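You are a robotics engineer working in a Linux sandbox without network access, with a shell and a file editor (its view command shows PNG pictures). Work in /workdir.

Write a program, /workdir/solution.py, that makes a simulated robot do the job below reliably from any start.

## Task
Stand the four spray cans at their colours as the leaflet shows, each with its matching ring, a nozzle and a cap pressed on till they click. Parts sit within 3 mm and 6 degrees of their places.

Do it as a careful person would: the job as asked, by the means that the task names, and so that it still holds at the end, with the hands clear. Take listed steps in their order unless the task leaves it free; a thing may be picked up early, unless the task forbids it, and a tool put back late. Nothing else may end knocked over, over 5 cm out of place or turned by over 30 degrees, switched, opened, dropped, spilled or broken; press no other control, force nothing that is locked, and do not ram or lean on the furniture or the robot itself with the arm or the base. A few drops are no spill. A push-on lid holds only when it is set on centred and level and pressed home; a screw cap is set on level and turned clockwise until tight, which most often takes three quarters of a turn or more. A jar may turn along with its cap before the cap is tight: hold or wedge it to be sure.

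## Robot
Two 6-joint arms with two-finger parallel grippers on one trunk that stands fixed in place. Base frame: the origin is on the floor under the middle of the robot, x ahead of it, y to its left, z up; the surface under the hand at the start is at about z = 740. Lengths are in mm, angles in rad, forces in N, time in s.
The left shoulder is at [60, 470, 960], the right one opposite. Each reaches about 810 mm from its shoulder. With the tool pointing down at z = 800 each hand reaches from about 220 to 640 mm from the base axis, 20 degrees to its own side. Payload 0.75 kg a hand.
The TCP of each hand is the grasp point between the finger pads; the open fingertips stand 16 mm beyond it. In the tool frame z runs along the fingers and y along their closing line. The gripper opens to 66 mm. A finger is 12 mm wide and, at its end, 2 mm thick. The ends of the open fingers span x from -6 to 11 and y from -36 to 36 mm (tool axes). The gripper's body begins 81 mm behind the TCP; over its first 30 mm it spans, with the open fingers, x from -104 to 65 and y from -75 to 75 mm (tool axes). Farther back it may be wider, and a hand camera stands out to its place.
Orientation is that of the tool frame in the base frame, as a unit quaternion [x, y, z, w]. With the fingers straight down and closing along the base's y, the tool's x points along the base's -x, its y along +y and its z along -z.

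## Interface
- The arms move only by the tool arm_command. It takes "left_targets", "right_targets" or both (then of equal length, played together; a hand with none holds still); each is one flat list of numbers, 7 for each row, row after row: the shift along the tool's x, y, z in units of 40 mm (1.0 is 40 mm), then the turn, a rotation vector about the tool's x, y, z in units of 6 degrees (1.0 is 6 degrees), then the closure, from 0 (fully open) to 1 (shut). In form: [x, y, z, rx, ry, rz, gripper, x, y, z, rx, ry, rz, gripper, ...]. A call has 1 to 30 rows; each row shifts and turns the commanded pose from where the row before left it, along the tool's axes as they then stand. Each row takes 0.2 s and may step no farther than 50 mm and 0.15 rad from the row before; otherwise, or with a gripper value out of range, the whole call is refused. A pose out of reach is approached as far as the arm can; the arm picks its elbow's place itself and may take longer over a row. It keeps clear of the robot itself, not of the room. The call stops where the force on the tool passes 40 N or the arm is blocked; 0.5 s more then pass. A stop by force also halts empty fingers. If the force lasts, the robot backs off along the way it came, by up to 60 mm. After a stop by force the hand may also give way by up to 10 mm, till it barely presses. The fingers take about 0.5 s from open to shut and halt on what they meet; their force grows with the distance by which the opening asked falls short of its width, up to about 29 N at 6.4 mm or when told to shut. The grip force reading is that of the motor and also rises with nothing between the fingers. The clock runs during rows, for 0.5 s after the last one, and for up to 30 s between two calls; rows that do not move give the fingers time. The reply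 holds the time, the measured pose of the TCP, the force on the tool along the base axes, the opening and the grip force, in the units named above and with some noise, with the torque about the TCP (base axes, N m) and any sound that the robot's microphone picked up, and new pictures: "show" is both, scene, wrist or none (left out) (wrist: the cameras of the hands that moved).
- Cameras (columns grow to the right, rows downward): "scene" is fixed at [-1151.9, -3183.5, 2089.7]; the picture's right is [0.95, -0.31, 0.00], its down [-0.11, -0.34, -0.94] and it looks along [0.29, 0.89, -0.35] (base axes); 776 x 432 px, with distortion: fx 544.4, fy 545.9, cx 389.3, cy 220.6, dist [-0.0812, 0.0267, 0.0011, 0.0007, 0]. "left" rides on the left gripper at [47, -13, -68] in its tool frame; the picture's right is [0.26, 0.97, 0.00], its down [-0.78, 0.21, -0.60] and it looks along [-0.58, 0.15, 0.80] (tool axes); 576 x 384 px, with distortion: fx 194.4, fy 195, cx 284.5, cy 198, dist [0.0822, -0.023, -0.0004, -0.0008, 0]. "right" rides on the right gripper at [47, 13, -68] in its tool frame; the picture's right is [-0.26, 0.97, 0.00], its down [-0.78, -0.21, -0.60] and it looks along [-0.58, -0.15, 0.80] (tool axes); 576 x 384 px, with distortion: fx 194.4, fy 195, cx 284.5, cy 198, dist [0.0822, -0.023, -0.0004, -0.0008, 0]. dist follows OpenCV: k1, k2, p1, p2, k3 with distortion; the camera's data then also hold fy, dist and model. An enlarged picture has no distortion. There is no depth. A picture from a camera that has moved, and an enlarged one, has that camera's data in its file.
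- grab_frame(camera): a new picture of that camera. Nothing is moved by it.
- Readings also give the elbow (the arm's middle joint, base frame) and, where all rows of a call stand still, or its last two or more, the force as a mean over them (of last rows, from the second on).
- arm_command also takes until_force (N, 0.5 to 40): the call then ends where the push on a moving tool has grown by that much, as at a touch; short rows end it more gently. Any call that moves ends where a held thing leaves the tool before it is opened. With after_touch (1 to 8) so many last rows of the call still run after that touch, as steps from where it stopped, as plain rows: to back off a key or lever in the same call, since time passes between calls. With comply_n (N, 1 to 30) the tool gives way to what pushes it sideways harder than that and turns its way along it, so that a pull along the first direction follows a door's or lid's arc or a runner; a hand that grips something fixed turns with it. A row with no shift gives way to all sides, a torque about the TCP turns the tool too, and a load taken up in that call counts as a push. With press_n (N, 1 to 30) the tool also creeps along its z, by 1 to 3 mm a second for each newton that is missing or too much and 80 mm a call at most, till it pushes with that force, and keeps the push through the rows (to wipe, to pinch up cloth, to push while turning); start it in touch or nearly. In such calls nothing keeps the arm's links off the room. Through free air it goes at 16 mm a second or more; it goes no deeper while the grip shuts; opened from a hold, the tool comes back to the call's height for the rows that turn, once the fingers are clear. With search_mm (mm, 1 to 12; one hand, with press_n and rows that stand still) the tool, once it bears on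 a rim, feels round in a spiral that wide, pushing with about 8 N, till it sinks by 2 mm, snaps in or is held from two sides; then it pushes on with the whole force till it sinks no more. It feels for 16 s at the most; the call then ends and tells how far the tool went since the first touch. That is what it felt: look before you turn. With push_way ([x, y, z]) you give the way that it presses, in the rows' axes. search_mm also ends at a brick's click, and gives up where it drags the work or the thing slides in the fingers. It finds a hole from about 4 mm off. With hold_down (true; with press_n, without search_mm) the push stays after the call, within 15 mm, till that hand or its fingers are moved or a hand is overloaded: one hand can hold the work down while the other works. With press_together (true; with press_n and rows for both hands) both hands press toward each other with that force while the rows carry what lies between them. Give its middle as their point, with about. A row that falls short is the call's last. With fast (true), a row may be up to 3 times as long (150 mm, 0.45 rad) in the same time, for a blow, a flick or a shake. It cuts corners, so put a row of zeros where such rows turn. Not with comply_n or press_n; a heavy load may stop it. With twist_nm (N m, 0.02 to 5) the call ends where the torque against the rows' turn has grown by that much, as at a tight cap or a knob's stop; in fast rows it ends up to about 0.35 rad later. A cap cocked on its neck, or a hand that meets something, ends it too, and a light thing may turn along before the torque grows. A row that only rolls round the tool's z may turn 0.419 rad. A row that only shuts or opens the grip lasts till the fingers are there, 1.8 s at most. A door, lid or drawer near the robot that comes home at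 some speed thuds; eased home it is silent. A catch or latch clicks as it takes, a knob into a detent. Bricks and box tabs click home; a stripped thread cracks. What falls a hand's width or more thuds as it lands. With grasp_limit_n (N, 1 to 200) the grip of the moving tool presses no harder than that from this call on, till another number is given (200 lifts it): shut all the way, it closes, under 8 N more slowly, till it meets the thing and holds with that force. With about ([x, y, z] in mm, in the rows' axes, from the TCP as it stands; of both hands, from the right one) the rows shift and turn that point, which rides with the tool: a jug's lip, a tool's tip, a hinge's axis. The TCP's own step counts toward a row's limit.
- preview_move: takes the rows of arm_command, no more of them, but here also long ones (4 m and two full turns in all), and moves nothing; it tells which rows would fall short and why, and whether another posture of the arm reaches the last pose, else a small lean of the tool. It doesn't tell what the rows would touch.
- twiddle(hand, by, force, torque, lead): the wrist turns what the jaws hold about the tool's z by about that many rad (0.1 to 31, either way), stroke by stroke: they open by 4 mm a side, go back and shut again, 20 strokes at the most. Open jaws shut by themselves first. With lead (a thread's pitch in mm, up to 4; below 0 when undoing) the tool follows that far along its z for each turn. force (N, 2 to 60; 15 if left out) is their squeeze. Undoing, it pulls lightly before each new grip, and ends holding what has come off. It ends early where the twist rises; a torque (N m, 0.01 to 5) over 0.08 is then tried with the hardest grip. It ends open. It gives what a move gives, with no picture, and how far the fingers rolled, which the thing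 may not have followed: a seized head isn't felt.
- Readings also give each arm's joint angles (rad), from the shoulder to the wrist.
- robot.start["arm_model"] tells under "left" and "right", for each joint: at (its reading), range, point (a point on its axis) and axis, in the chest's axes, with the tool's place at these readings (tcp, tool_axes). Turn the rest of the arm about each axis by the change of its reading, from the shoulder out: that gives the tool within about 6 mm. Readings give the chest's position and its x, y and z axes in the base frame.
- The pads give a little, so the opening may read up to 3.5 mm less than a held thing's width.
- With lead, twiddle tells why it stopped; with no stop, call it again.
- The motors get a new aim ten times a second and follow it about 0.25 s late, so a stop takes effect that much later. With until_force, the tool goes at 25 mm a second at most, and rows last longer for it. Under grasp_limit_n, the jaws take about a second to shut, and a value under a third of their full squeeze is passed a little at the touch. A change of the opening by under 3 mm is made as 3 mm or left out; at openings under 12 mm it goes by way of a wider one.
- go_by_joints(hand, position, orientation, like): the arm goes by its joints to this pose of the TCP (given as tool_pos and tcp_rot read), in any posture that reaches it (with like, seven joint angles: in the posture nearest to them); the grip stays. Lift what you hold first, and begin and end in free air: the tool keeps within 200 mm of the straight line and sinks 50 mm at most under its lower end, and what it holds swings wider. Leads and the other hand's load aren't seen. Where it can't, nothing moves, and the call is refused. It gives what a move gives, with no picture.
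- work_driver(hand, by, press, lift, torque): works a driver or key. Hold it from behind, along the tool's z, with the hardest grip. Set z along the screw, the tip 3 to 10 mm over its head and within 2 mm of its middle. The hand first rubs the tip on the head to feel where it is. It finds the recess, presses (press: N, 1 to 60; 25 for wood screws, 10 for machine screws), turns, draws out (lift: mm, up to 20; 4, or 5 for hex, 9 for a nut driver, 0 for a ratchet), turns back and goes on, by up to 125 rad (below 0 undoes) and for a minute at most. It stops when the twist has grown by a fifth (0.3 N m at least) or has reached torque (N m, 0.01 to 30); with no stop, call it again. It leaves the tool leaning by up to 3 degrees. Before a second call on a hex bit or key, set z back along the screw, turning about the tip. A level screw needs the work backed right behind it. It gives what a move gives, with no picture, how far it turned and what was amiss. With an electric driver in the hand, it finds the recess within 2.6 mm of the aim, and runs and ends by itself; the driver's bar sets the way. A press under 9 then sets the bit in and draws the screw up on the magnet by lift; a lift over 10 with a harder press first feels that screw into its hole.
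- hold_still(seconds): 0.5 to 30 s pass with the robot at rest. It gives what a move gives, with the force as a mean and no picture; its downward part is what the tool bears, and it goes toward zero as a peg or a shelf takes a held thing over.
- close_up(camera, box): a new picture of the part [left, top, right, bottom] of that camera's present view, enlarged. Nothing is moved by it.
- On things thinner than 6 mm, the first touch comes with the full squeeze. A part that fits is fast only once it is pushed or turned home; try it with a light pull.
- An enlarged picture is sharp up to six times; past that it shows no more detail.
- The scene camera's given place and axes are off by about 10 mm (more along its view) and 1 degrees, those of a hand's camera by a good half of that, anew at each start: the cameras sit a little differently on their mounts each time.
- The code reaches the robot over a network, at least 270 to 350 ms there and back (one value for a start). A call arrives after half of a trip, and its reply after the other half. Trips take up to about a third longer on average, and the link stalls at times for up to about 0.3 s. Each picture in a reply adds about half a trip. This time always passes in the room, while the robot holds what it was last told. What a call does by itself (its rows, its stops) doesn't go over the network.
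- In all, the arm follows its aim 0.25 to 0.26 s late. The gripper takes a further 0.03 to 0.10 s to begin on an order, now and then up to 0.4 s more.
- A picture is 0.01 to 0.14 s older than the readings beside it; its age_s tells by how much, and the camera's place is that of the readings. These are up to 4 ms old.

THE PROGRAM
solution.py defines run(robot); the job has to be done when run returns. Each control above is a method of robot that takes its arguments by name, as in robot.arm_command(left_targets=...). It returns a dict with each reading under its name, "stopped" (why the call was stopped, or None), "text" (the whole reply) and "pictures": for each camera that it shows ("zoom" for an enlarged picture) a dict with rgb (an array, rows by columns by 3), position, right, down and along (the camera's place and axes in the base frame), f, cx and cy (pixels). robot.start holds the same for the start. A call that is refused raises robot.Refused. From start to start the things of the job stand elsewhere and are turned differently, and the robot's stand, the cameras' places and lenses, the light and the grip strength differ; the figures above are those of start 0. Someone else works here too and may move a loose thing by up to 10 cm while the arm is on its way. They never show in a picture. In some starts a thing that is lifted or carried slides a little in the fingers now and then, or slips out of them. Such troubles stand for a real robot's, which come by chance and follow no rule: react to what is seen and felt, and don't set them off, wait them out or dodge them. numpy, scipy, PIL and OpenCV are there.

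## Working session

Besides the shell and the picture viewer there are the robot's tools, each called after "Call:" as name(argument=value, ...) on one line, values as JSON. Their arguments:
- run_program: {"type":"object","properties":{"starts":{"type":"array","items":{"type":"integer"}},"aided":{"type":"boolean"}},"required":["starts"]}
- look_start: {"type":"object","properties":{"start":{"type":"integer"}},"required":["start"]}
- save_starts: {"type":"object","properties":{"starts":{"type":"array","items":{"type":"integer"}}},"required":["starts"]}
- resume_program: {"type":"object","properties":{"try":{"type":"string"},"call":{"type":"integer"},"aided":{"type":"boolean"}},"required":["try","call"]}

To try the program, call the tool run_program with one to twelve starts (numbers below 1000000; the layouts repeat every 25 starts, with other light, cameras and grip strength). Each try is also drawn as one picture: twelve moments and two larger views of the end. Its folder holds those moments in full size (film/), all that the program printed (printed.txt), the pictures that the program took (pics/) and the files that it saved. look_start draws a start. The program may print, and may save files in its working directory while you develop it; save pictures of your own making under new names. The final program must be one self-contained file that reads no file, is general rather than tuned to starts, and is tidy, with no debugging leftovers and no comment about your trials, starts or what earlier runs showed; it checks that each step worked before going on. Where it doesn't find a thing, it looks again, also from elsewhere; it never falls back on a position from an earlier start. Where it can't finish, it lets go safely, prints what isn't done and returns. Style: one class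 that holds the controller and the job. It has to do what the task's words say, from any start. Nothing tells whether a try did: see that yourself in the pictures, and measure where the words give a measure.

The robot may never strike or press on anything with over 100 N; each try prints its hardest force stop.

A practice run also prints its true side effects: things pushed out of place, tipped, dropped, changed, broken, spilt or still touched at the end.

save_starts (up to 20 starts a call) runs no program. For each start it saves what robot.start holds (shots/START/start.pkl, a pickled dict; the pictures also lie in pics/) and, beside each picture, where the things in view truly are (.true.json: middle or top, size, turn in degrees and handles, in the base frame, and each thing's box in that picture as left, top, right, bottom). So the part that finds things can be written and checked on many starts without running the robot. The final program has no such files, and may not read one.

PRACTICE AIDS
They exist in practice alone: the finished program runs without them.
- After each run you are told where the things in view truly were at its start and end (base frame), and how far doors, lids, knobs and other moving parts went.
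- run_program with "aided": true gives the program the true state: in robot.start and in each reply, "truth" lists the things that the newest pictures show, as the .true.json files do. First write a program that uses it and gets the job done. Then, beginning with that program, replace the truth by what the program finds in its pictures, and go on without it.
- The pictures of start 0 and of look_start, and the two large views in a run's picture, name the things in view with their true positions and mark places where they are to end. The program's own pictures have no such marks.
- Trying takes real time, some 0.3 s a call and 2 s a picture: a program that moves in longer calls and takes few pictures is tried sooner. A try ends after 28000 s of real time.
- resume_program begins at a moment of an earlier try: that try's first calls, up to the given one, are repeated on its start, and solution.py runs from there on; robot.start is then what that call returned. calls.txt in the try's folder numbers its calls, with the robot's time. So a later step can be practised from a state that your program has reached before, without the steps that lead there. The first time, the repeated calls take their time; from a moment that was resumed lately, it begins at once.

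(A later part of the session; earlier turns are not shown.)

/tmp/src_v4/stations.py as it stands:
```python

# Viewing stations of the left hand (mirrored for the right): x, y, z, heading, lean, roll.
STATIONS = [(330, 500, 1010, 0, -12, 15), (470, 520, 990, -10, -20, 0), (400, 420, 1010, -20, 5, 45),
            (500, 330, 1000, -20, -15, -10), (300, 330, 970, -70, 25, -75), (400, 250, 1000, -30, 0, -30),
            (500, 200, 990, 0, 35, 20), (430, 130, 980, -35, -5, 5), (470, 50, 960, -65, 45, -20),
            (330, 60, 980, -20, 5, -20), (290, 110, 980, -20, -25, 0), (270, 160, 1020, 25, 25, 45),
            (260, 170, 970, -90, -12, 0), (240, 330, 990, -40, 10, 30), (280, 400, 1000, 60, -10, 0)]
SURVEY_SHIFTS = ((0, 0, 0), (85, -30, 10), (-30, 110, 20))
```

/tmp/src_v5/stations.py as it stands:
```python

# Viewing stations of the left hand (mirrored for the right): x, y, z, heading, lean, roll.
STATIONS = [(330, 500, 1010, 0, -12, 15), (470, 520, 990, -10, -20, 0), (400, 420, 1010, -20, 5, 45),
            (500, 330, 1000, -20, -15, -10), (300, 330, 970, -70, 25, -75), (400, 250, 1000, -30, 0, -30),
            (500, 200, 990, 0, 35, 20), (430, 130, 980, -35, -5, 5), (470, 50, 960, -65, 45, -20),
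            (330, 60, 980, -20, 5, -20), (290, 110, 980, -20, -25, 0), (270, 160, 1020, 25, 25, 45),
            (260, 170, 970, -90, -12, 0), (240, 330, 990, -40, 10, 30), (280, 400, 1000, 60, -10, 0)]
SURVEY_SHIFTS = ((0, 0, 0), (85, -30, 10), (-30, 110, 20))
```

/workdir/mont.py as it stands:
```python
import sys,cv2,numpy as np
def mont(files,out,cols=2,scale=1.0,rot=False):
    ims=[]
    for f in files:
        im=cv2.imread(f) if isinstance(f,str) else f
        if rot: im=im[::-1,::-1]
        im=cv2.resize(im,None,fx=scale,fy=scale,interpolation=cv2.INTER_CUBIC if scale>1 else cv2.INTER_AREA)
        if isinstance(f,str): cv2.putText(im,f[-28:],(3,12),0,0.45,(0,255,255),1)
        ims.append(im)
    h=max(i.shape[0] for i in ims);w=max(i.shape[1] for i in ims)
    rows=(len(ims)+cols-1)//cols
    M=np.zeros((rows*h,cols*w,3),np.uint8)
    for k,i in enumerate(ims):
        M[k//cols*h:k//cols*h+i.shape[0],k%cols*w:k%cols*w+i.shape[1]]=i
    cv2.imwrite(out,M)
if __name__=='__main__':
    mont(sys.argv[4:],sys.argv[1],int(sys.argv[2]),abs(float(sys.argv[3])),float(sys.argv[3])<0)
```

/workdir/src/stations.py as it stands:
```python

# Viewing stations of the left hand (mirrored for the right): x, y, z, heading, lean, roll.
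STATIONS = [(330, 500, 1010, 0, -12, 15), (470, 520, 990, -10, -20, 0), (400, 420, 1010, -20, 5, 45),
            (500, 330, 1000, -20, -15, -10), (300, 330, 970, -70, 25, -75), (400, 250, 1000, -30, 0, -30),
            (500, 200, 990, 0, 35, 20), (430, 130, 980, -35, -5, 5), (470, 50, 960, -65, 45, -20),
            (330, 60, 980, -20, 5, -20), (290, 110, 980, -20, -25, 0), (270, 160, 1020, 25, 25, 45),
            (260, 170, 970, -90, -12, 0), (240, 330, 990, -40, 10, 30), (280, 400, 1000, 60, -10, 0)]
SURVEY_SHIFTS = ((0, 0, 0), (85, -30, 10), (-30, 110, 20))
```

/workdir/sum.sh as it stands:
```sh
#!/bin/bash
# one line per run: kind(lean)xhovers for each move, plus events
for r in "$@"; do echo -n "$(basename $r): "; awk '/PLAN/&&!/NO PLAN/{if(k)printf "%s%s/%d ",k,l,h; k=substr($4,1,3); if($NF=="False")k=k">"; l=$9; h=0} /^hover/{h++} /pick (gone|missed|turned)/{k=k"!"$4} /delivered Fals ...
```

```bash
cd /workdir; cat src/g_handle.py src/h_job.py src/z_run.py
```

```text
    # ------------------------------------------------------------------ measuring from close by

    def others(self, *things):
        return [t for t in self.things if all(t is not thing for thing in things)]

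    @staticmethod
    def frame_points(thing):
        """Points that a close picture of the thing has to hold: all of it, or the top of a standing can."""
        points = hull_points(thing.kind)
        if thing.kind == "can" and thing.axes[2, 2] > 0.8:
            points = points[points[:, 2] > 90]
        points = thing.base + points @ thing.axes.T
        return np.vstack([points + 7 * step for step in np.vstack([np.eye(3), -np.eye(3)])])

    def read_outlet(self, nozzle, views, redness, width):
        """Turn the nozzle's axes so that x goes through its outlet; False unless that shows so red and so wide."""
        turned = nozzle.axes @ np.array([rot_z(angle) for angle in np.radians(range(360))])
        points, red, count = nozzle.base + turned @ OUTLET, 0.0, 0
        for view in views:
            r, g, b = (sample(view.rgb, self.project(view, points)) * (WOOD / self.wood)).T
            shown = ((unit(view.origin - points) * turned[:, :, 0]).sum(1) > 0.1) & ~self.behind_fingers(view, points)
            red, count = red + shown * np.maximum((r + b) / 2 - g, 0) / np.maximum(r, 60), count + shown
        red = red / (count + 0.5)
        contrast = np.minimum(red - 0.4 * red.max(), 0.4 * red.max()) * (count > 0)
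        covered = sum(np.roll(contrast, step) for step in range(-OUTLET_HALF_WIDTH, OUTLET_HALF_WIDTH + 1))
        self.note("outlet", red.max(), covered.argmax(), (contrast > 0).sum())
        if red.max() < redness or (contrast > 0).sum() < width:
            return False
        nozzle.axes = turned[covered.argmax()]
        return True

    def locate(self, hand, thing):
        """Measure a thing at rest in a close picture; False if it is not where it was."""
        view = self.look_closely(hand, self.frame_points(thing))
        others = self.others(thing)
        turns = [] if abs(thing.axes[2, 2]) > 0.9999 else 0.12 * thing.axes.T[:2]
        options = self.endwise_fits(thing, [view], freedoms(np.diag([8, 8, 5]), turns), 0.04, others)
        if thing.kind in SMALL_PARTS and max(match for match, _ in options) < 0.6:
            options.append(self.recognise(thing.kind, middle(thing) - UP * HEIGHT[thing.kind] / 2, [view], 10, others))
        match, seen = max(options, key=lambda option: option[0])
        self.note("locate", thing.kind, match, seen.base - thing.base, seen.axes[:, 2], view=view, things=[seen])
        if match < 0.35:
            return False
        thing.base, thing.axes = seen.base, seen.axes
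        if thing.kind == "nozzle" and not self.read_outlet(thing, [view], 0.1, 15):
            x, y, _ = (view.origin - thing.base) @ thing.axes
            if x > 0.3 * abs(y):
                thing.axes = thing.axes @ rot_z(np.arctan2(-y, -x))
        return True

    def carry_along(self, hand, position, axes):
        """Put the held part where the tool's pose has it."""
        thing = self.held[hand]
        thing.base, thing.axes = position + axes @ thing.grip[0], axes @ thing.grip[1]

    def measure_held(self, hand, view, with_outlet):
        """Measure how the part sits between the fingers, near where it was or else slid farther."""
        thing = self.held[hand]
        self.carry_along(hand, view.tcp, view.tool)
        x, y, z = view.tool.T
        roll, pivot = np.cross(y, thing.axes[:, 2]), view.tcp + view.tool @ thing.pad
        options = []
        for slide, tilt, handicap in ((2, 0.03, 0), (4, 0.04, 0), (14, 0.35, 0.05), (HEIGHT[thing.kind] / 4, 0.6, 0.07)):
            sway = max(tilt / 6, 0.02 if thing.kind == "can" else 0.09)
            ways = freedoms([slide * x, 3 * y, slide * z], [tilt * y, sway * roll])
            for grain in sorted({0.3, 1.0, GRAIN[thing.kind]}):
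                seen = make_thing(thing.kind, thing.base, thing.axes)
                match = self.fit([seen], [view], ways, (), int(2500 + 30000 * tilt), pivot, grain)
                options.append((match - handicap, seen))
        match, seen = max(options, key=lambda option: option[0])
        self.note("held", thing.kind, max(o[0] for o in options[:len(options) // 2]), max(o[0] for o in options[len(options) // 2:]), (seen.base - thing.base) @ view.tool, seen.axes[:, 2], view=view, things=[seen])
        if match < CONVINCING[thing.kind] + 0.08 or with_outlet and not self.read_outlet(seen, [view], 0.12, 27):
            return False
        thing.grip = (seen.base - view.tcp) @ view.tool, view.tool.T @ seen.axes
        self.carry_along(hand, view.tcp, view.tool)
        return True

    # ------------------------------------------------------------------ handling

    def pick(self, move):
        """Look at the part from above, take it and lift it. Tells "held", "turned", "gone" or "missed"."""
        hand, thing, how = move.hand, move.thing, HANDLING[move.thing.kind]
        self.grip(hand, 1 - self.opening(thing.kind) / 66, rows=1)
        position, planned = self.grasp_pose(thing, move.grasp, move.heading)
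        if not (self.go(hand, position + how.rise * UP, planned) and self.locate(hand, thing)):
            return "gone"
        position, axes = self.grasp_pose(thing, move.grasp, move.heading)
        if np.linalg.norm(turn_between(planned, axes)) > 0.3:
            return "turned"
        if np.linalg.norm((position - self.pose(hand)[0])[:2]) > 3:
            self.line(hand, position + 0.8 * how.rise * UP, axes)
        if not (self.line(hand, position + (3 - how.slack) * UP, axes)
                and self.settle(hand, position, axes, 1.5, how.slack)):
            self.line(hand, position + how.rise * UP, axes)
            return "missed"
        self.note("at part", self.pose(hand)[0] - position)
        self.grip(hand, 1.0, rows=5)
        position, axes = self.pose(hand)
        offset = (thing.base - position) @ axes
        offset[1] -= (middle(thing) - position) @ axes[:, 1]
        thing.grip, thing.pad, thing.taken = (offset, axes.T @ thing.axes), move.grasp.pad, (position, axes)
        self.held[hand] = thing
        self.note("gripped", self.width(hand))
        if not self.holding(hand):
            self.release(hand)
            return "missed"
        self.line(hand, position + 25 * UP, axes)
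        return "held"

    def placing_pose(self, hand, goal):
        """The tool's pose that has the held part at the goal."""
        offset, held_axes = self.held[hand].grip
        axes = goal.axes @ held_axes.T
        return goal.base - axes @ offset, axes

    def can_place(self, hand, goal, slack):
        return np.isfinite(self.pose_cost(hand, goal, *self.placing_pose(hand, goal), [self.held[hand]], slack))

    def lower(self, hand, position, axes, enough):
        """Lower the hand step by step till it is that little above a pose, or bears; tells how far above it is."""
        above, stalls = self.pose(hand)[0][2] - position[2], 0
        while above > enough and stalls < 2:
            moved_on = self.line(hand, position + max(above - 7, -3.0) * UP, axes)
            before, above = above, self.pose(hand)[0][2] - position[2]
            stalls = 2 if not moved_on else stalls + 1 if before - above < 0.7 else 0
            self.rep(hand, position, axes, "  lower")
        return above

    def press(self, hand, axes, forces):
        """Push straight down, harder step by step, till there is a click or the hand sinks too far.

        The arm is a spring: it is aimed at where the same force as a weight would take it."""
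        clicks, anchor = self.clicks, self.pose(hand)[0]
        aim = anchor.copy()
        for force in forces:
            aim[2] = self.pose(hand)[0][2] - 1
            q = self.inverse(hand, aim, axes, self.joints(hand))
            moved_on = self.send(hand, [self.motor_pose(hand, q, force)] * 3)
            self.rep(hand, anchor, axes, "  press %d" % force)
            if self.clicks > clicks or not moved_on or anchor[2] - self.pose(hand)[0][2] > 9:
                break
            aim += np.clip(0.7 * (anchor - self.pose(hand)[0]), -3, 3)

    def release(self, hand):
        """Stop pushing, open the fingers and draw them up and away."""
        self.carry_along(hand, *self.pose(hand))
        thing, self.held[hand] = self.held[hand], None
        self.send(hand, [self.motor_pose(hand, self.joints(hand))] * 2)
        self.grip(hand, 1 - self.opening(thing.kind) / 66, rows=4)
        position, axes = self.pose(hand)
        self.line(hand, position + HANDLING[thing.kind].rise * UP, axes)

    def set_down(self, hand):
        """Go back to where the part was taken, lower whatever is still between the fingers, and let go."""
        if self.width(hand) > 5:
            position, axes = self.held[hand].taken
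            self.travel(hand, position + 25 * UP, axes)
        position, axes = self.pose(hand)
        if self.width(hand) > 5:
            self.lower(hand, np.r_[position[:2], self.table + 18], axes, 0.0)
        self.release(hand)

    def stack(self, colour):
        """The can of a colour and the parts that are on it."""
        return [t for kind in HANDLING for t in self.things if t.kind == kind and t.done == colour]

    def outlet_hidden(self, hand):
        """Whether the hand holds a nozzle with its outlet turned away from the hand's camera."""
        thing = self.held[hand]
        return thing.kind == "nozzle" and (self.mount[hand][0] - thing.grip[0]) @ thing.grip[1][:, 0] < 0

    def show_outlet(self, hand):
        """Hold the nozzle up to the other hand's camera and read there where its outlet points.

        False unless all of the outlet shows. If none of it does, it is taken to be behind a finger."""
        nozzle, other, s = self.held[hand], HANDS[hand == "left"], SIDE[hand]
        place = np.r_[max(SHOWING_PLACE[0], self.near_limit()), SHOWING_PLACE[1:]]
        shown, axes = make_thing("nozzle", place, rot_z(-s * np.pi / 2)), tool_axes(75 * s, 20)
        if not (self.hover(hand, shown, 0) and self.take_aim(hand, shown, [])):
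            return False
        self.parked.discard(other)
        self.grip(other, 0.0, rows=1)
        self.go(other, place + SHOWING_DISTANCE * unit(axes @ self.mount[other][0]), axes)
        self.carry_along(hand, *self.pose(hand))
        seen = make_thing("nozzle", nozzle.base, nozzle.axes)
        view = self.look_closely(other, self.frame_points(seen))
        match = self.fit([seen], [view], freedoms(np.diag([7, 7, 7])), tries=6000)
        self.note("shown", match, seen.base - nozzle.base, view=view, things=[seen])
        read = match > 0.3 and self.read_outlet(seen, [view], 0.12, 27)
        if match > 0.3 and not read and not self.read_outlet(seen, [view], 0.12, 8):
            seen.axes = seen.axes @ rot_z(np.pi / 2)
        nozzle.grip = nozzle.grip[0], self.pose(hand)[1].T @ seen.axes
        self.take_turn(hand)
        return read

    def take_aim(self, hand, goal, stack):
        """Measure the held part and the can under it from the same place; False if either is not seen."""
        thing = self.held[hand]
        self.carry_along(hand, *self.pose(hand))
        view = self.look(hand) if thing.kind == "can" else self.look_closely(hand, self.frame_points(thing))
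        if not self.measure_held(hand, view, stack and thing.kind == "nozzle" and not self.outlet_hidden(hand)):
            return False
        if stack:
            view = self.look_closely(hand, np.vstack([self.frame_points(t) for t in stack]))
            seen = [make_thing(t.kind, t.base, t.axes) for t in stack]
            match = self.fit(seen, [view], freedoms(np.diag([6, 6, 4])), seen + [thing])
            shift = seen[0].base - stack[0].base
            self.note("target", match, shift, view=view, things=seen + [thing])
            if match < 0.3:
                return False
            for t in stack + [goal]:
                t.base = t.base + shift
        return True

    def hover(self, hand, goal, height, may_turn=True):
        """Bring the held part so high over the goal, turned if the hand needs that; False if it does not get there."""
        for spin in sorted(HEADINGS - 180, key=abs) if may_turn else [0]:
            turned = make_thing(goal.kind, goal.base, goal.axes @ rot_z(np.radians(spin)))
            if self.can_place(hand, turned, 6.0):
                goal.axes = turned.axes
                break
        else:
            return False
        position, axes = self.placing_pose(hand, goal)
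        for _ in range(3):
            if not self.holding(hand):
                break
            here, facing = self.pose(hand)
            if np.linalg.norm((position - here)[:2]) < 20 and np.linalg.norm(turn_between(facing, axes)) < 0.4:
                return self.line(hand, position + height * UP, axes)
            self.travel(hand, position + (height + 7) * UP, axes)
        return False

    def approach(self, hand, goal):
        """Carry the held part low over the board to just before the stand, where the hand has room for that."""
        to_robot = -np.sign(self.to_tags[0]) * self.to_tags
        for distance in PORCHES:
            place = np.r_[(goal.base + distance * to_robot)[:2], self.table + BOARD_THICKNESS + 22]
            porch = make_thing(goal.kind, place, goal.axes)
            if np.linalg.norm((self.pose(hand)[0] - goal.base)[:2]) < distance + 30:
                break
            if self.can_place(hand, porch, 0.0):
                self.travel(hand, *self.placing_pose(hand, porch), descend=False)
                break

    def put(self, hand, goal):
        """Set the held part down at a free place; False, with the hand still shut, if that fails."""
        thing = self.held[hand]
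        if not self.hover(hand, goal, 14):
            return False
        self.take_aim(hand, goal, [])
        position, axes = self.placing_pose(hand, goal)
        self.settle(hand, position + 6 * UP, axes, 3.0, 3.0)
        if self.lower(hand, position, axes, -0.5) > 5 or not self.holding(hand):
            return False
        self.release(hand)
        thing.base, thing.axes = goal.base, goal.axes
        return True

    def insert(self, hand, goal, stack):
        """Put the held can into its socket, or press the held part on a can; True once it is home.

        A part that goes over the can but does not click is left there; otherwise the hand stays shut."""
        thing, clicks = self.held[hand], self.clicks
        how = HANDLING[thing.kind]
        if self.outlet_hidden(hand) and not self.show_outlet(hand):
            return False
        self.approach(hand, goal)
        if not (self.holding(hand) and (stack or self.take_aim(hand, goal, []))):
            return False
        for farther, aside in AIM_OFFSETS:
            over = self.hover(hand, goal, how.overlap + 13, may_turn=thing.kind != "nozzle")
            if not (over and self.take_aim(hand, goal, stack)):
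                return False
            position, axes = self.placing_pose(hand, goal)
            away = unit(axes @ (thing.pad - self.mount[hand][0]) * [1, 1, 0])
            position += farther * away + aside * np.cross(UP, away)
            self.settle(hand, position + (how.overlap + 5) * UP, axes, how.aim, 3.0)
            self.rep(hand, position, axes, "hover")
            enough = how.click if stack else -0.5
            down = self.holding(hand) and self.lower(hand, position, axes, enough) < enough + (3 if stack else 8)
            if down and stack and self.clicks == clicks:
                self.press(hand, axes, how.forces)
            if down and (self.clicks > clicks or thing.kind != "nozzle"):
                self.release(hand)
                if stack and self.clicks == clicks:
                    return False
                thing.base, thing.axes = goal.base, goal.axes
                return True
        return False

    # ------------------------------------------------------------------ the job

    def take_turn(self, hand):
        """Have every other hand parked out of the way."""
        for other in HANDS:
            if other != hand and other not in self.parked:
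                if self.go(other, PARKING * [1, SIDE[other], 1], tool_axes(0, 5)):
                    self.parked.add(other)
        self.parked.discard(hand)

    def survey(self, shift):
        """Pictures of both hands from the viewing stations, moved by a shift where there is room."""
        views = []
        for hand in HANDS:
            self.take_turn(hand)
            self.grip(hand, 0.0, rows=1)
            s = SIDE[hand]
            for *place, heading, lean, roll in STATIONS:
                axes = tool_axes(s * heading, lean, s * roll)
                position = self.within_reach(hand, np.add(place, shift) * [1, s, 1], axes)
                points = position + self.hand_shapes[hand, "can"][0] @ axes.T
                if self.slabs and min(gap.min() for gap in self.gaps(points)) < 25:
                    continue
                self.travel(hand, position, axes)
                views.append(self.look(hand))
        return views

    def take_stock(self, lost=None):
        """Find the stand and all loose parts anew, looking again from elsewhere while some are missing."""
        self.things, self.forgotten = self.others(lost), self.things
        for attempt, shift in enumerate(SURVEY_SHIFTS):
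            views = self.survey(np.multiply(shift, [bool(self.slabs), 1, 1]))
            if not self.sockets:
                self.calibrate(views)
            if attempt == 0:
                self.things = [t for t in self.things if t.done]
            self.find_missing(views, 0.03 * attempt)
            self.note("missing", self.missing())
            if len(self.missing()) <= self.given_up:
                return
        self.given_up = len(self.missing())

    def seated(self, hand, thing, under):
        """Whether a picture shows the part at its seat."""
        seen = self.locate(hand, thing)
        self.note("seated", thing.base - under.base - HANDLING[thing.kind].seat * UP)
        return seen and np.linalg.norm(thing.base - under.base - HANDLING[thing.kind].seat * UP) < 7

    def make_move(self, move, colour):
        """Take a part to the move's goal, which is the place of a colour if one is given.

        False if things are no longer known to be where they are thought to be."""
        hand, thing, goal = move.hand, move.thing, move.goal
        stack = self.stack(colour) if colour else []
        self.take_turn(hand)
        if colour and not stack:
            socket = self.sockets[colour]
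            if not (self.go(hand, socket.base + 75 * UP, self.grasp_pose(goal, move.grasp, move.heading)[1])
                    and self.locate(hand, socket)):
                return False
            goal.base = socket.base
        outcome = self.pick(move)
        self.note("pick", outcome)
        origin = make_thing(thing.kind, thing.base, thing.axes)
        if outcome == "missed":
            self.failed_grasps.append(self.grasp_pose(thing, move.grasp, move.heading))
            return self.locate(hand, thing)
        if outcome != "held":
            return outcome == "turned"
        arrived = self.insert(hand, goal, stack) if colour else self.put(hand, goal)
        self.note("delivered", arrived)
        self.tell(thing.colour or thing.kind)
        if self.held[hand]:
            if not self.put(hand, origin):
                self.set_down(hand)
            return False
        if arrived and colour and (stack or self.seated(hand, thing, self.sockets[colour])):
            thing.done = colour
            return True
        return arrived and not colour or self.locate(hand, thing)

    def advance(self, kind, colour):
        """Make the next move that brings a part toward its place at a colour; False if there is none."""
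        under = self.sockets[colour] if kind == "can" else self.stack(colour)[0]
        facing = rot_z(np.arctan2(self.to_tags[1], self.to_tags[0]))
        goal = make_thing(kind, under.base + HANDLING[kind].seat * UP, facing)
        loose = [t for t in self.things if t.kind == kind and not t.done and t.colour in (colour, None)]
        loose.sort(key=lambda t: (t is not self.last_moved, np.linalg.norm(t.base - goal.base)))
        move = self.choose_move(loose, goal)
        if not move:
            self.note("NO PLAN", kind, colour, [t.base for t in loose])
            return False
        self.note("PLAN", kind, colour, move.cost, move.hand, move.grasp.height, move.grasp.lean, move.heading, 0, move.thing.base, move.goal.base, move.goal.axes[:, 2], move.last)
        self.last_moved = move.thing
        if not self.make_move(move, colour if move.last else None):
            self.take_stock(move.thing)
        return True

    def assemble(self):
        """Work through the leaflet's steps, in each from the middle sockets outward; then again for what is left."""
        order = sorted(COLOURS, key=lambda colour: abs(self.sockets[colour].base[1]))
        for step, kind in 2 * list(enumerate(HANDLING)):
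            for again in (False, True):
                waiting = [colour for colour in order if len(self.stack(colour)) == step]
                if waiting and again:
                    self.take_stock()
                for colour in waiting:
                    for _ in range(8):
                        if len(self.stack(colour)) != step or not self.advance(kind, colour):
                            break

    def finish(self):
        """Set down anything still held, take the hands clear and tell what is left undone."""
        with suppress(self.robot.Refused):
            for hand in HANDS:
                if self.held[hand]:
                    self.set_down(hand)
            self.take_turn(None)
        lacking = [f"{kind} at {colour}" for colour in COLOURS for kind in list(HANDLING)[len(self.stack(colour)):]]
        print("Not done: " + ", ".join(lacking) if lacking else "All four cans are complete.")


def run(robot):
    job = SprayCanJob(robot)
    try:
        job.take_stock()
        if job.sockets:
            job.assemble()
    except robot.Refused as refusal:
        print("The robot refused a command:", refusal)
    finally:
        job.finish()
```

```bash
cd /workdir; grep -nE "NO PLAN|PLAN cap|ODD|found\? cap|missing" runs/028_start28/log.txt | cut -c1-260; ./sum.sh runs/028_*
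```

```text
26:[64 t80] found? cap None 0.82 [ 498.86 -298.1   746.6 ] [0. 0. 1.] 
27:[64 t80] found? cap None 0.68 [ 533.   -430.99  746.79] [0. 0. 1.] 
28:[64 t80] found? cap None 0.76 [ 652.96 -379.03  746.7 ] [0. 0. 1.] 
29:[64 t80] found? cap None 0.07 [662.1  238.77 756.37] [ 0.97 -0.26  0.  ] 
30:[64 t80] found? cap None 0.19 [590.2  340.55 762.26] [-0.03  1.    0.  ] 
31:[64 t80] found? cap None 0.1 [623.51 -10.39 765.17] [ 1.   -0.02  0.  ] 
32:[64 t80] found? cap None 0.17 [193.14 283.59 754.67] [ 0.67 -0.74  0.  ] 
33:[64 t80] found? cap None 0.16 [ 198.81 -124.43  761.27] [0.13 0.99 0.  ] 
34:[64 t80] found? cap None 0.13 [587.29 491.13 761.25] [-0.12  0.99  0.  ] 
35:[64 t80] found? cap None 0.09 [621.25 123.4  769.87] [-0.4  -0.92  0.  ] 
36:[64 t80] found? cap None 0.12 [ 633.75 -199.37  771.45] [-0.77  0.64  0.  ] 
37:[64 t80] found? cap None 0.12 [604.8   96.21 751.18] [-0.24 -0.5   0.83] 
38:   ODD yellow spray can [584.0, 432.0, 766.0] tilt 90 found 90
39:   ODD black safety cap [679.0, -308.0, 763.0] tilt 0 found None
40:[64 t80] missing [('cap', None, 1)] 
42:[128 t191] found? cap None 0.17 [ 685.53 -402.4   762.85] [-0.79  0.61  0.  ] 
43:[128 t191] found? cap None 0.14 [636.23  -3.78 739.65] [-0.5  -0.18  0.85] 
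44:[128 t191] found? cap None 0.17 [603.34 341.25 762.27] [0.02 1.   0.  ] 
45:[128 t191] found? cap None 0.08 [280.24 254.03 756.27] [-1.    0.02  0.  ] 
46:[128 t191] found? cap None 0.13 [ 210.4  -199.97  753.24] [ 0.95 -0.31  0.  ] 
47:[128 t191] found? cap None 0.11 [ 264.53 -503.74  757.08] [-0.89  0.45  0.  ] 
48:[128 t191] found? cap None 0.08 [629.21 100.33 751.35] [0. 0. 1.] 
49:[128 t191] found? cap None 0.09 [ 616.26 -186.37  769.94] [ 0.66 -0.75  0.  ] 
50:[128 t191] found? cap None 0.14 [596.25 117.39 771.36] [ 0.04 -1.    0.  ] 
51:   ODD yellow spray can [584.0, 432.0, 766.0] tilt 90 found 90
52:   ODD black safety cap [679.0, -308.0, 763.0] tilt 0 found None
53:[128 t191] missing [('cap', None, 1)] 
55:[192 t297] found? cap None 0.09 [693.1  219.99 762.27] [-0.04  1.    0.  ] 
56:[192 t297] found? cap None 0.16 [ 688.15 -402.35  761.47] [-0.79  0.61  0.  ] 
57:[192 t297] found? cap None 0.21 [ 568.6  -447.19  765.61] [-0.91  0.41  0.  ] 
58:[192 t297] found? cap None 0.17 [ 209.83 -206.4   751.87] [-0.7   0.72  0.  ] 
59:[192 t297] found? cap None 0.19 [201.55 217.24 757.8 ] [-0.06 -1.    0.  ] 
60:[192 t297] found? cap None 0.19 [197.96 -95.95 739.59] [0. 0. 1.] 
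61:[192 t297] found? cap None 0.08 [632.76  99.33 751.71] [0. 0. 1.] 
62:[192 t297] found? cap None 0.13 [ 634.49 -186.79  779.19] [-0.96  0.27  0.  ] 
63:[192 t297] found? cap None 0.09 [586.71 119.82 779.8 ] [-0.93 -0.36  0.  ] 
64:   ODD yellow spray can [584.0, 432.0, 766.0] tilt 90 found 90
65:   ODD black safety cap [679.0, -308.0, 763.0] tilt 0 found None
66:[192 t297] missing [('cap', None, 1)] 
372:[705 t1431] PLAN cap yellow 8.18 right 20 50 20 0 [ 498.86 -298.1   746.6 ] [601.04  -9.6  874.69] [0. 0. 1.] True 
393:[738 t1498] PLAN cap red 8.78 right 20 25 10 0 [ 652.96 -379.03  746.7 ] [440.   -40.   746.47] [0. 0. 1.] False 
407:[762 t1546] PLAN cap red 4.21 left 20 44 300 0 [440.   -40.   746.47] [602.07  72.05 874.33] [0. 0. 1.] True 
430:[795 t1611] PLAN cap green 4.2 right 20 44 270 0 [ 533.   -430.99  746.79] [602.54 -88.89 874.56] [0. 0. 1.] True 
451:[827 t1680] NO PLAN cap blue [] 
453:[892 t1762] found? cap None 0.11 [ 652.74 -169.26  741.28] [0. 0. 1.] 
454:[892 t1762] found? cap None 0.08 [676.17 -81.   762.27] [-0.49  0.87  0.  ] 
455:[892 t1762] found? cap None 0.12 [ 695.23 -263.19  762.27] [ 0. -1.  0.] 
456:[892 t1762] found? cap None 0.15 [ 285.61 -441.15  755.66] [1.   0.05 0.  ] 
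457:[892 t1762] found? cap None 0.07 [ 260.63 -336.65  741.55] [0. 0. 1.] 
458:[892 t1762] found? cap None 0.11 [ 197.75 -270.64  757.97] [-0.03 -1.    0.  ] 
459:[892 t1762] found? cap None 0.09 [603.33 125.3  772.91] [-0.03 -1.    0.  ] 
460:[892 t1762] found? cap None 0.09 [ 600.72 -184.52  776.26] [-0.02 -1.    0.  ] 
461:[892 t1762] found? cap None 0.17 [ 621.96 -130.15  754.87] [0. 0. 1.] 
462:[892 t1762] found? cap None 0.03 [ 605.6  -171.87  873.25] [0. 0. 1.] 
463:   ODD black safety cap [679.0, -309.0, 763.0] tilt 0 found None
464:[892 t1762] missing [('cap', None, 1)] 
465:[892 t1762] NO PLAN cap blue [] 
466:[892 t1762] NO PLAN cap blue [] 
468:[956 t1872] found? cap None 0.12 [ 650.74 -167.26  742.44] [0. 0. 1.] 
469:[956 t1872] found? cap None 0.08 [676.69 -80.8  762.27] [-0.49  0.87  0.  ] 
470:[956 t1872] found? cap None 0.09 [681.52  57.19 741.9 ] [0. 0. 1.] 
471:[956 t1872] found? cap None 0.12 [ 190.4  -355.76  730.57] [ 0.22 -0.21  0.95] 
472:[956 t1872] found? cap None 0.17 [ 293.99 -438.8   753.65] [1.   0.07 0.  ] 
473:[956 t1872] found? cap None 0.08 [ 260.69 -336.77  740.14] [0. 0. 1.] 
474:[956 t1872] found? cap None 0.1 [602.75 125.58 773.35] [-0. -1.  0.] 
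475:[956 t1872] found? cap None 0.09 [ 601.87 -184.5   775.22] [-0.02 -1.    0.  ] 
476:[956 t1872] found? cap None 0.09 [626.45 111.63 760.99] [0. 0. 1.] 
477:[956 t1872] found? cap None 0.08 [ 603.57 -171.9   874.38] [0. 0. 1.] 
478:   ODD black safety cap [679.0, -309.0, 763.0] tilt 0 found None
479:[956 t1872] missing [('cap', None, 1)] 
480:[956 t1872] NO PLAN cap blue [] 
028_start28: MISSING MISSING MISSING can62/1 can44/1 can>44/0 can80/1 can>5/0 can80/1 rin44/1 rin44/1 rin38/1 rin32/1 noz50/1 noz>5/0 noz44/1 noz44/1 noz32/1 cap50/1 cap>25/0 cap44/1 NOPLAN-cap-blue MISSING NOPLAN-cap-blue NOPLAN-cap-blue MISSING NOPLAN-cap-blue cap44/1
028_start29: can32/2 can15/1 can5/2 can5/1 rin32/1 rin15/1 rin5/1 rin5/1 noz>5/0 noz25/1 noz>5/0 noz15/1 noz>5/0 noz5/1 noz>5/0 noz5/1 cap25/1 cap44/1 cap>5/0 cap5/1 cap>5/0 cap5/1
028_start31: can25/1 can>38/0 can15/1 can50/1 can5/1 rin25/1 rin25/1 rin15/1 rin5/1 noz>5/0 noz32/1 noz>5/0 noz15/1 noz!turned5/0 noz!turned15/0 noz15/4 noz>5/0 noz5/1 cap32/1 cap15/1 cap44/1 cap>5/0 cap5/1
028_start32: can56/1 can>70/0 can44/1 can44/1 can32/1 rin>5/0 rin50/1 rin44/1 rin38/1 rin32/1 noz50/1 noz44/1 noz!gone44/0 noz44/1 noz32/1 cap50/1 cap44/1 cap>5/0 cap44/1 cap>15/0 cap32/1
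028_start33: can50/3 can32/1 can>25/0 can32/1 can>50/0 can32/1 rin44/1 rin38/1 rin32/1 rin25/1 noz44/1 noz32/1 noz32/1 noz15/1 cap44/1 cap>25/0 cap32/1 cap32/1 cap25/1
028_start35: can70/1 NOPLAN-can-green NOPLAN-can-blue NOPLAN-can-green NOPLAN-can-blue can44/1 rin44/1 rin44/1 noz>15/0 noz50/1 noz50/1 cap44/1 cap>15/0 cap50/1 can>38/0 can38/1 can>15/0 can32/1 rin38/1 rin32/1 noz44/1 noz25/1 cap44/1 cap32/1
028_start36: can50/3 can32/1 can>15/0 can32/1 can>50/0 can32/1 rin38/1 rin38/1 rin25/1 rin15/1 noz44/1 noz32/1 noz25/1 noz15/1 cap44/1 cap>5/0 cap38/1 cap32/1 cap15/1
028_start37: can25/1 can>15/0 can44/1 can15/1 can>5/0 can44/1 rin25/1 rin25/1 rin25/1 rin25/1 noz25/1 noz25/1 noz15/1 noz15/1 cap44/1 cap32/1 cap>5/0 cap15/1 cap15/1
```

```bash
cd /workdir; tail -32 runs/028_start28/log.txt | cut -c1-220; cat dev/t25.py; cat dev/lib.py; ls runs/028_start28 runs/028_start28/pics | head -30
```

```text
   truth black safety cap [679.0, -309.0, 763.0] tilt 0 yaw -140.0
   truth black safety cap [595.0, 72.0, 890.0] tilt 0 yaw -178.0
[827 t1680] NO PLAN cap blue [] 
[892 t1762] stand [0.48, 0.49, 0.02] 
[892 t1762] found? cap None 0.11 [ 652.74 -169.26  741.28] [0. 0. 1.] 
[892 t1762] found? cap None 0.08 [676.17 -81.   762.27] [-0.49  0.87  0.  ] 
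[892 t1762] found? cap None 0.12 [ 695.23 -263.19  762.27] [ 0. -1.  0.] 
[892 t1762] found? cap None 0.15 [ 285.61 -441.15  755.66] [1.   0.05 0.  ] 
[892 t1762] found? cap None 0.07 [ 260.63 -336.65  741.55] [0. 0. 1.] 
[892 t1762] found? cap None 0.11 [ 197.75 -270.64  757.97] [-0.03 -1.    0.  ] 
[892 t1762] found? cap None 0.09 [603.33 125.3  772.91] [-0.03 -1.    0.  ] 
[892 t1762] found? cap None 0.09 [ 600.72 -184.52  776.26] [-0.02 -1.    0.  ] 
[892 t1762] found? cap None 0.17 [ 621.96 -130.15  754.87] [0. 0. 1.] 
[892 t1762] found? cap None 0.03 [ 605.6  -171.87  873.25] [0. 0. 1.] 
   ODD black safety cap [679.0, -309.0, 763.0] tilt 0 found None
[892 t1762] missing [('cap', None, 1)] 
[892 t1762] NO PLAN cap blue [] 
[892 t1762] NO PLAN cap blue [] 
[956 t1872] stand [0.49, 0.49, 0.02] 
[956 t1872] found? cap None 0.12 [ 650.74 -167.26  742.44] [0. 0. 1.] 
[956 t1872] found? cap None 0.08 [676.69 -80.8  762.27] [-0.49  0.87  0.  ] 
[956 t1872] found? cap None 0.09 [681.52  57.19 741.9 ] [0. 0. 1.] 
[956 t1872] found? cap None 0.12 [ 190.4  -355.76  730.57] [ 0.22 -0.21  0.95] 
[956 t1872] found? cap None 0.17 [ 293.99 -438.8   753.65] [1.   0.07 0.  ] 
[956 t1872] found? cap None 0.08 [ 260.69 -336.77  740.14] [0. 0. 1.] 
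[956 t1872] found? cap None 0.1 [602.75 125.58 773.35] [-0. -1.  0.] 
[956 t1872] found? cap None 0.09 [ 601.87 -184.5   775.22] [-0.02 -1.    0.  ] 
[956 t1872] found? cap None 0.09 [626.45 111.63 760.99] [0. 0. 1.] 
[956 t1872] found? cap None 0.08 [ 603.57 -171.9   874.38] [0. 0. 1.] 
   ODD black safety cap [679.0, -309.0, 763.0] tilt 0 found None
[956 t1872] missing [('cap', None, 1)] 
[956 t1872] NO PLAN cap blue [] 
from lib import *
run=sys.argv[1]; a,b=int(sys.argv[2]),int(sys.argv[3])
j,V,d=load(run)
V=[v for v in V if a<=v.call<=b and v.f<250]
print(len(V))
for v in V: j.place_view(v)
points = np.dstack([C.MAP, np.full(C.MAP.shape[:2], C.TABLE_TOP + 14)])
import core_mod
keep={}
t0=C.tints
def t1(rgb,wood): keep['rgb']=rgb.copy(); return t0(rgb,wood)
C.tints=t1
m=j.top_view(V)
print(j.wood)
im=keep['rgb'].astype(np.uint8)[::-1,::-1,::-1]
w=(m['white'][::-1,::-1]*255).astype(np.uint8)
dk=(m['dark'][::-1,::-1]*255).astype(np.uint8)
out=np.vstack([im,np.dstack([w]*3),np.dstack([dk]*3)])
cv2.imwrite('/tmp/top.png',cv2.resize(out,None,fx=1.6,fy=1.6,interpolation=cv2.INTER_AREA))
import sys,pickle,glob,numpy as np,cv2,importlib.util,os,subprocess
sys.path.insert(0,'/workdir')
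np.set_printoptions(precision=2,suppress=True,linewidth=220)
def core():
    src=''.join(open(f).read() for f in sorted(glob.glob('/workdir/src/a_*.py'))+['/workdir/src/stations.py']+sorted(glob.glob('/workdir/src/b_*.py'))+sorted(glob.glob('/workdir/src/[c-y]_*.py')))
    p='/tmp/core_mod_%d.py'%os.getpid(); open(p,'w').write(src)
    sp=importlib.util.spec_from_file_location('core_mod',p); m=importlib.util.module_from_spec(sp); sys.modules['core_mod']=m; sp.loader.exec_module(m); return m
C=core()
class Fake:
    def __init__(s,st): s.start=st
def load(run):
    d=pickle.load(open(f'/workdir/runs/{run}/views.pkl','rb'))
    j=C.SprayCanJob(Fake(d['start'])); j.errors=d['errors']; j.mount=d['mount']
    return j,d['views'],d
def draw(j,v,things,others=(),scale=1,col=(0,255,0)):
    im=cv2.resize(np.ascontiguousarray(v.rgb[...,::-1]),None,fx=scale,fy=scale,interpolation=cv2.INTER_CUBIC)
    for t in things:
        P,_=j.visible_edges([t],v,[o for o in others if o is not t])
        for u in j.project(v,P): cv2.circle(im,tuple(np.round(((u+.5)*scale-.5)*16).astype(int)),14,col,-1,cv2.LINE_AA,4)
    return im
from mont import mont
runs/028_start28:
calls.txt
film
film.png
fit_090_locate.jpg
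fit_091_locate.jpg
fit_092_held.jpg
fit_093_held.jpg
fit_094_locate.jpg
fit_095_locate.jpg
fit_096_locate.jpg
fit_097_held.jpg
fit_098_held.jpg
fit_099_locate.jpg
fit_100_locate.jpg
fit_101_held.jpg
fit_102_locate.jpg
fit_103_locate.jpg
fit_104_held.jpg
fit_105_held.jpg
fit_106_locate.jpg
fit_107_locate.jpg
fit_108_held.jpg
fit_109_locate.jpg
fit_110_locate.jpg
fit_111_held.jpg
fit_112_held.jpg
fit_113_locate.jpg
fit_114_locate.jpg
fit_115_held.jpg
```

```bash
cd /workdir; grep -nE "PLAN|ODD|missing|found\? can" runs/028_start35/log.txt | cut -c1-220 | head -70
```

```text
6:[64 t77] found? can red 0.45 [531.54 191.88 750.88] [0. 0. 1.] 
7:[64 t77] found? can yellow 0.34 [601.67 375.88 770.67] [-0.01  1.    0.  ] 
8:[64 t77] found? can yellow 0.34 [601.65 375.86 770.84] [-0.01  1.    0.  ] 
9:[64 t77] found? can yellow 0.18 [623.32 496.75 749.7 ] [-0.19 -0.96  0.19] 
10:[64 t77] found? can yellow 0.15 [578.99 -90.23 786.44] [ 0.34  0.9  -0.26] 
11:[64 t77] found? can yellow 0.18 [574.71 -24.4  798.41] [ 0.27  0.93 -0.25] 
12:[64 t77] found? can green 0.38 [660.2  223.32 751.38] [0. 0. 1.] 
13:[64 t77] found? can green 0.15 [ 578.03 -114.03  788.61] [ 0.13  0.98 -0.11] 
14:[64 t77] found? can green 0.2 [582.44 -90.36 782.89] [ 0.16 -0.97 -0.19] 
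15:[64 t77] found? can green 0.14 [573.39 -86.49 797.73] [ 0.18  0.97 -0.19] 
16:[64 t77] found? can blue 0.48 [441.71 368.68 743.27] [0. 0. 1.] 
29:   ODD yellow spray can [594.0, 448.0, 766.0] tilt 90 found 90
30:[64 t77] missing [] 
33:[64 t77] PLAN can yellow 6.66 left 80 70 0 0 [601.67 375.88 770.67] [603.3  -14.33 760.65] [0. 0. 1.] True 
57:[111 t204] PLAN can red 3.26 left 80 44 280 0 [531.54 191.88 750.88] [606.44  65.61 760.65] [0. 0. 1.] True 
78:[145 t270] NO PLAN can green [array([660.2 , 223.32, 751.38])] 
79:[145 t270] NO PLAN can blue [array([441.71, 368.68, 743.27])] 
85:[208 t375] found? can green 0.41 [659.73 223.2  751.44] [0. 0. 1.] 
86:[208 t375] found? can blue 0.47 [441.73 368.35 743.15] [0. 0. 1.] 
99:[208 t375] missing [] 
100:[208 t375] NO PLAN can green [array([659.73, 223.2 , 751.44])] 
101:[208 t375] NO PLAN can blue [array([441.73, 368.35, 743.15])] 
102:[208 t375] PLAN ring yellow 12.93 right 7.7 44 60 0 [447.68 115.87 751.62] [602.64 -14.76 867.11] [0. 0. 1.] True 
124:[241 t466] PLAN ring red 9.88 left 7.7 44 320 0 [466.85 -91.17 751.27] [605.58  65.19 867.11] [0. 0. 1.] True 
144:[274 t529] PLAN nozzle yellow 20.23 left 9 15 250 0 [420.77  31.65 751.79] [400.    80.   750.65] [0. 0. 1.] False 
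160:[299 t578] PLAN nozzle yellow 11.91 right 9 50 220 0 [400.    80.   750.65] [602.58 -14.66 887.36] [0. 0. 1.] True 
191:[341 t660] PLAN nozzle red 10.14 left 9 50 160 0 [410.8  -17.95 752.17] [604.46  65.47 886.92] [0. 0. 1.] True 
214:[377 t729] PLAN cap yellow 8.89 right 20 44 330 0 [ 638.55 -306.95  748.63] [602.34 -14.61 878.9 ] [0. 0. 1.] True 
236:[414 t800] PLAN cap red 9.71 right 20 15 50 0 [ 446.14 -326.52  748.81] [400.     0.   750.65] [0. 0. 1.] False 
250:[439 t849] PLAN cap red 4.79 left 20 50 10 0 [400.     0.   750.65] [604.55  65.43 878.61] [0. 0. 1.] True 
270:[475 t918] PLAN can green 6.57 left 80 38 340 0 [659.73 223.2  751.44] [400.    60.   750.65] [0. 0. 1.] False 
280:[496 t960] PLAN can green 1.85 right 80 38 70 0 [400.    60.   750.65] [599.7  -94.7  761.31] [0. 0. 1.] True 
302:[534 t1033] PLAN can blue 3.97 left 80 15 350 0 [441.73 368.35 743.15] [400.    20.   750.65] [0. 0. 1.] False 
313:[555 t1078] PLAN can blue 0.76 right 80 32 100 0 [400.    20.   750.65] [ 596.76 -174.65  761.31] [0. 0. 1.] True 
333:[591 t1146] PLAN ring green 9.45 right 7.7 38 320 0 [ 457.39 -212.48  749.91] [599.86 -94.07 867.51] [0. 0. 1.] True 
355:[626 t1221] PLAN ring blue 6.29 right 7.7 32 50 0 [488.32  -8.37 752.52] [ 597.06 -173.73  866.94] [0. 0. 1.] True 
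376:[657 t1280] PLAN nozzle green 9.88 right 9 44 200 0 [408.75 -77.27 751.24] [599.95 -94.43 886.96] [0. 0. 1.] True 
401:[694 t1352] PLAN nozzle blue 9.02 right 9 25 200 0 [ 406.67 -137.13  750.53] [ 597.01 -173.61  886.81] [0. 0. 1.] True 
426:[733 t1426] PLAN cap green 4.93 right 20 44 280 0 [ 523.03 -365.54  748.38] [600.15 -94.03 878.5 ] [0. 0. 1.] True 
446:[765 t1497] PLAN cap blue 3.96 right 20 32 40 0 [ 592.15 -397.19  748.2 ] [ 596.55 -173.72  878.28] [0. 0. 1.] True 
```

```bash
cd /workdir/dev; python3 t25.py 028_start28 0 64; cp /tmp/top.png /tmp/top28.png; python3 t25.py 028_start35 146 208; cp /tmp/top.png /tmp/top35.png
```

```text
30
[226.  191.  135.5]
30
[197.5 164.5 118. ]
```

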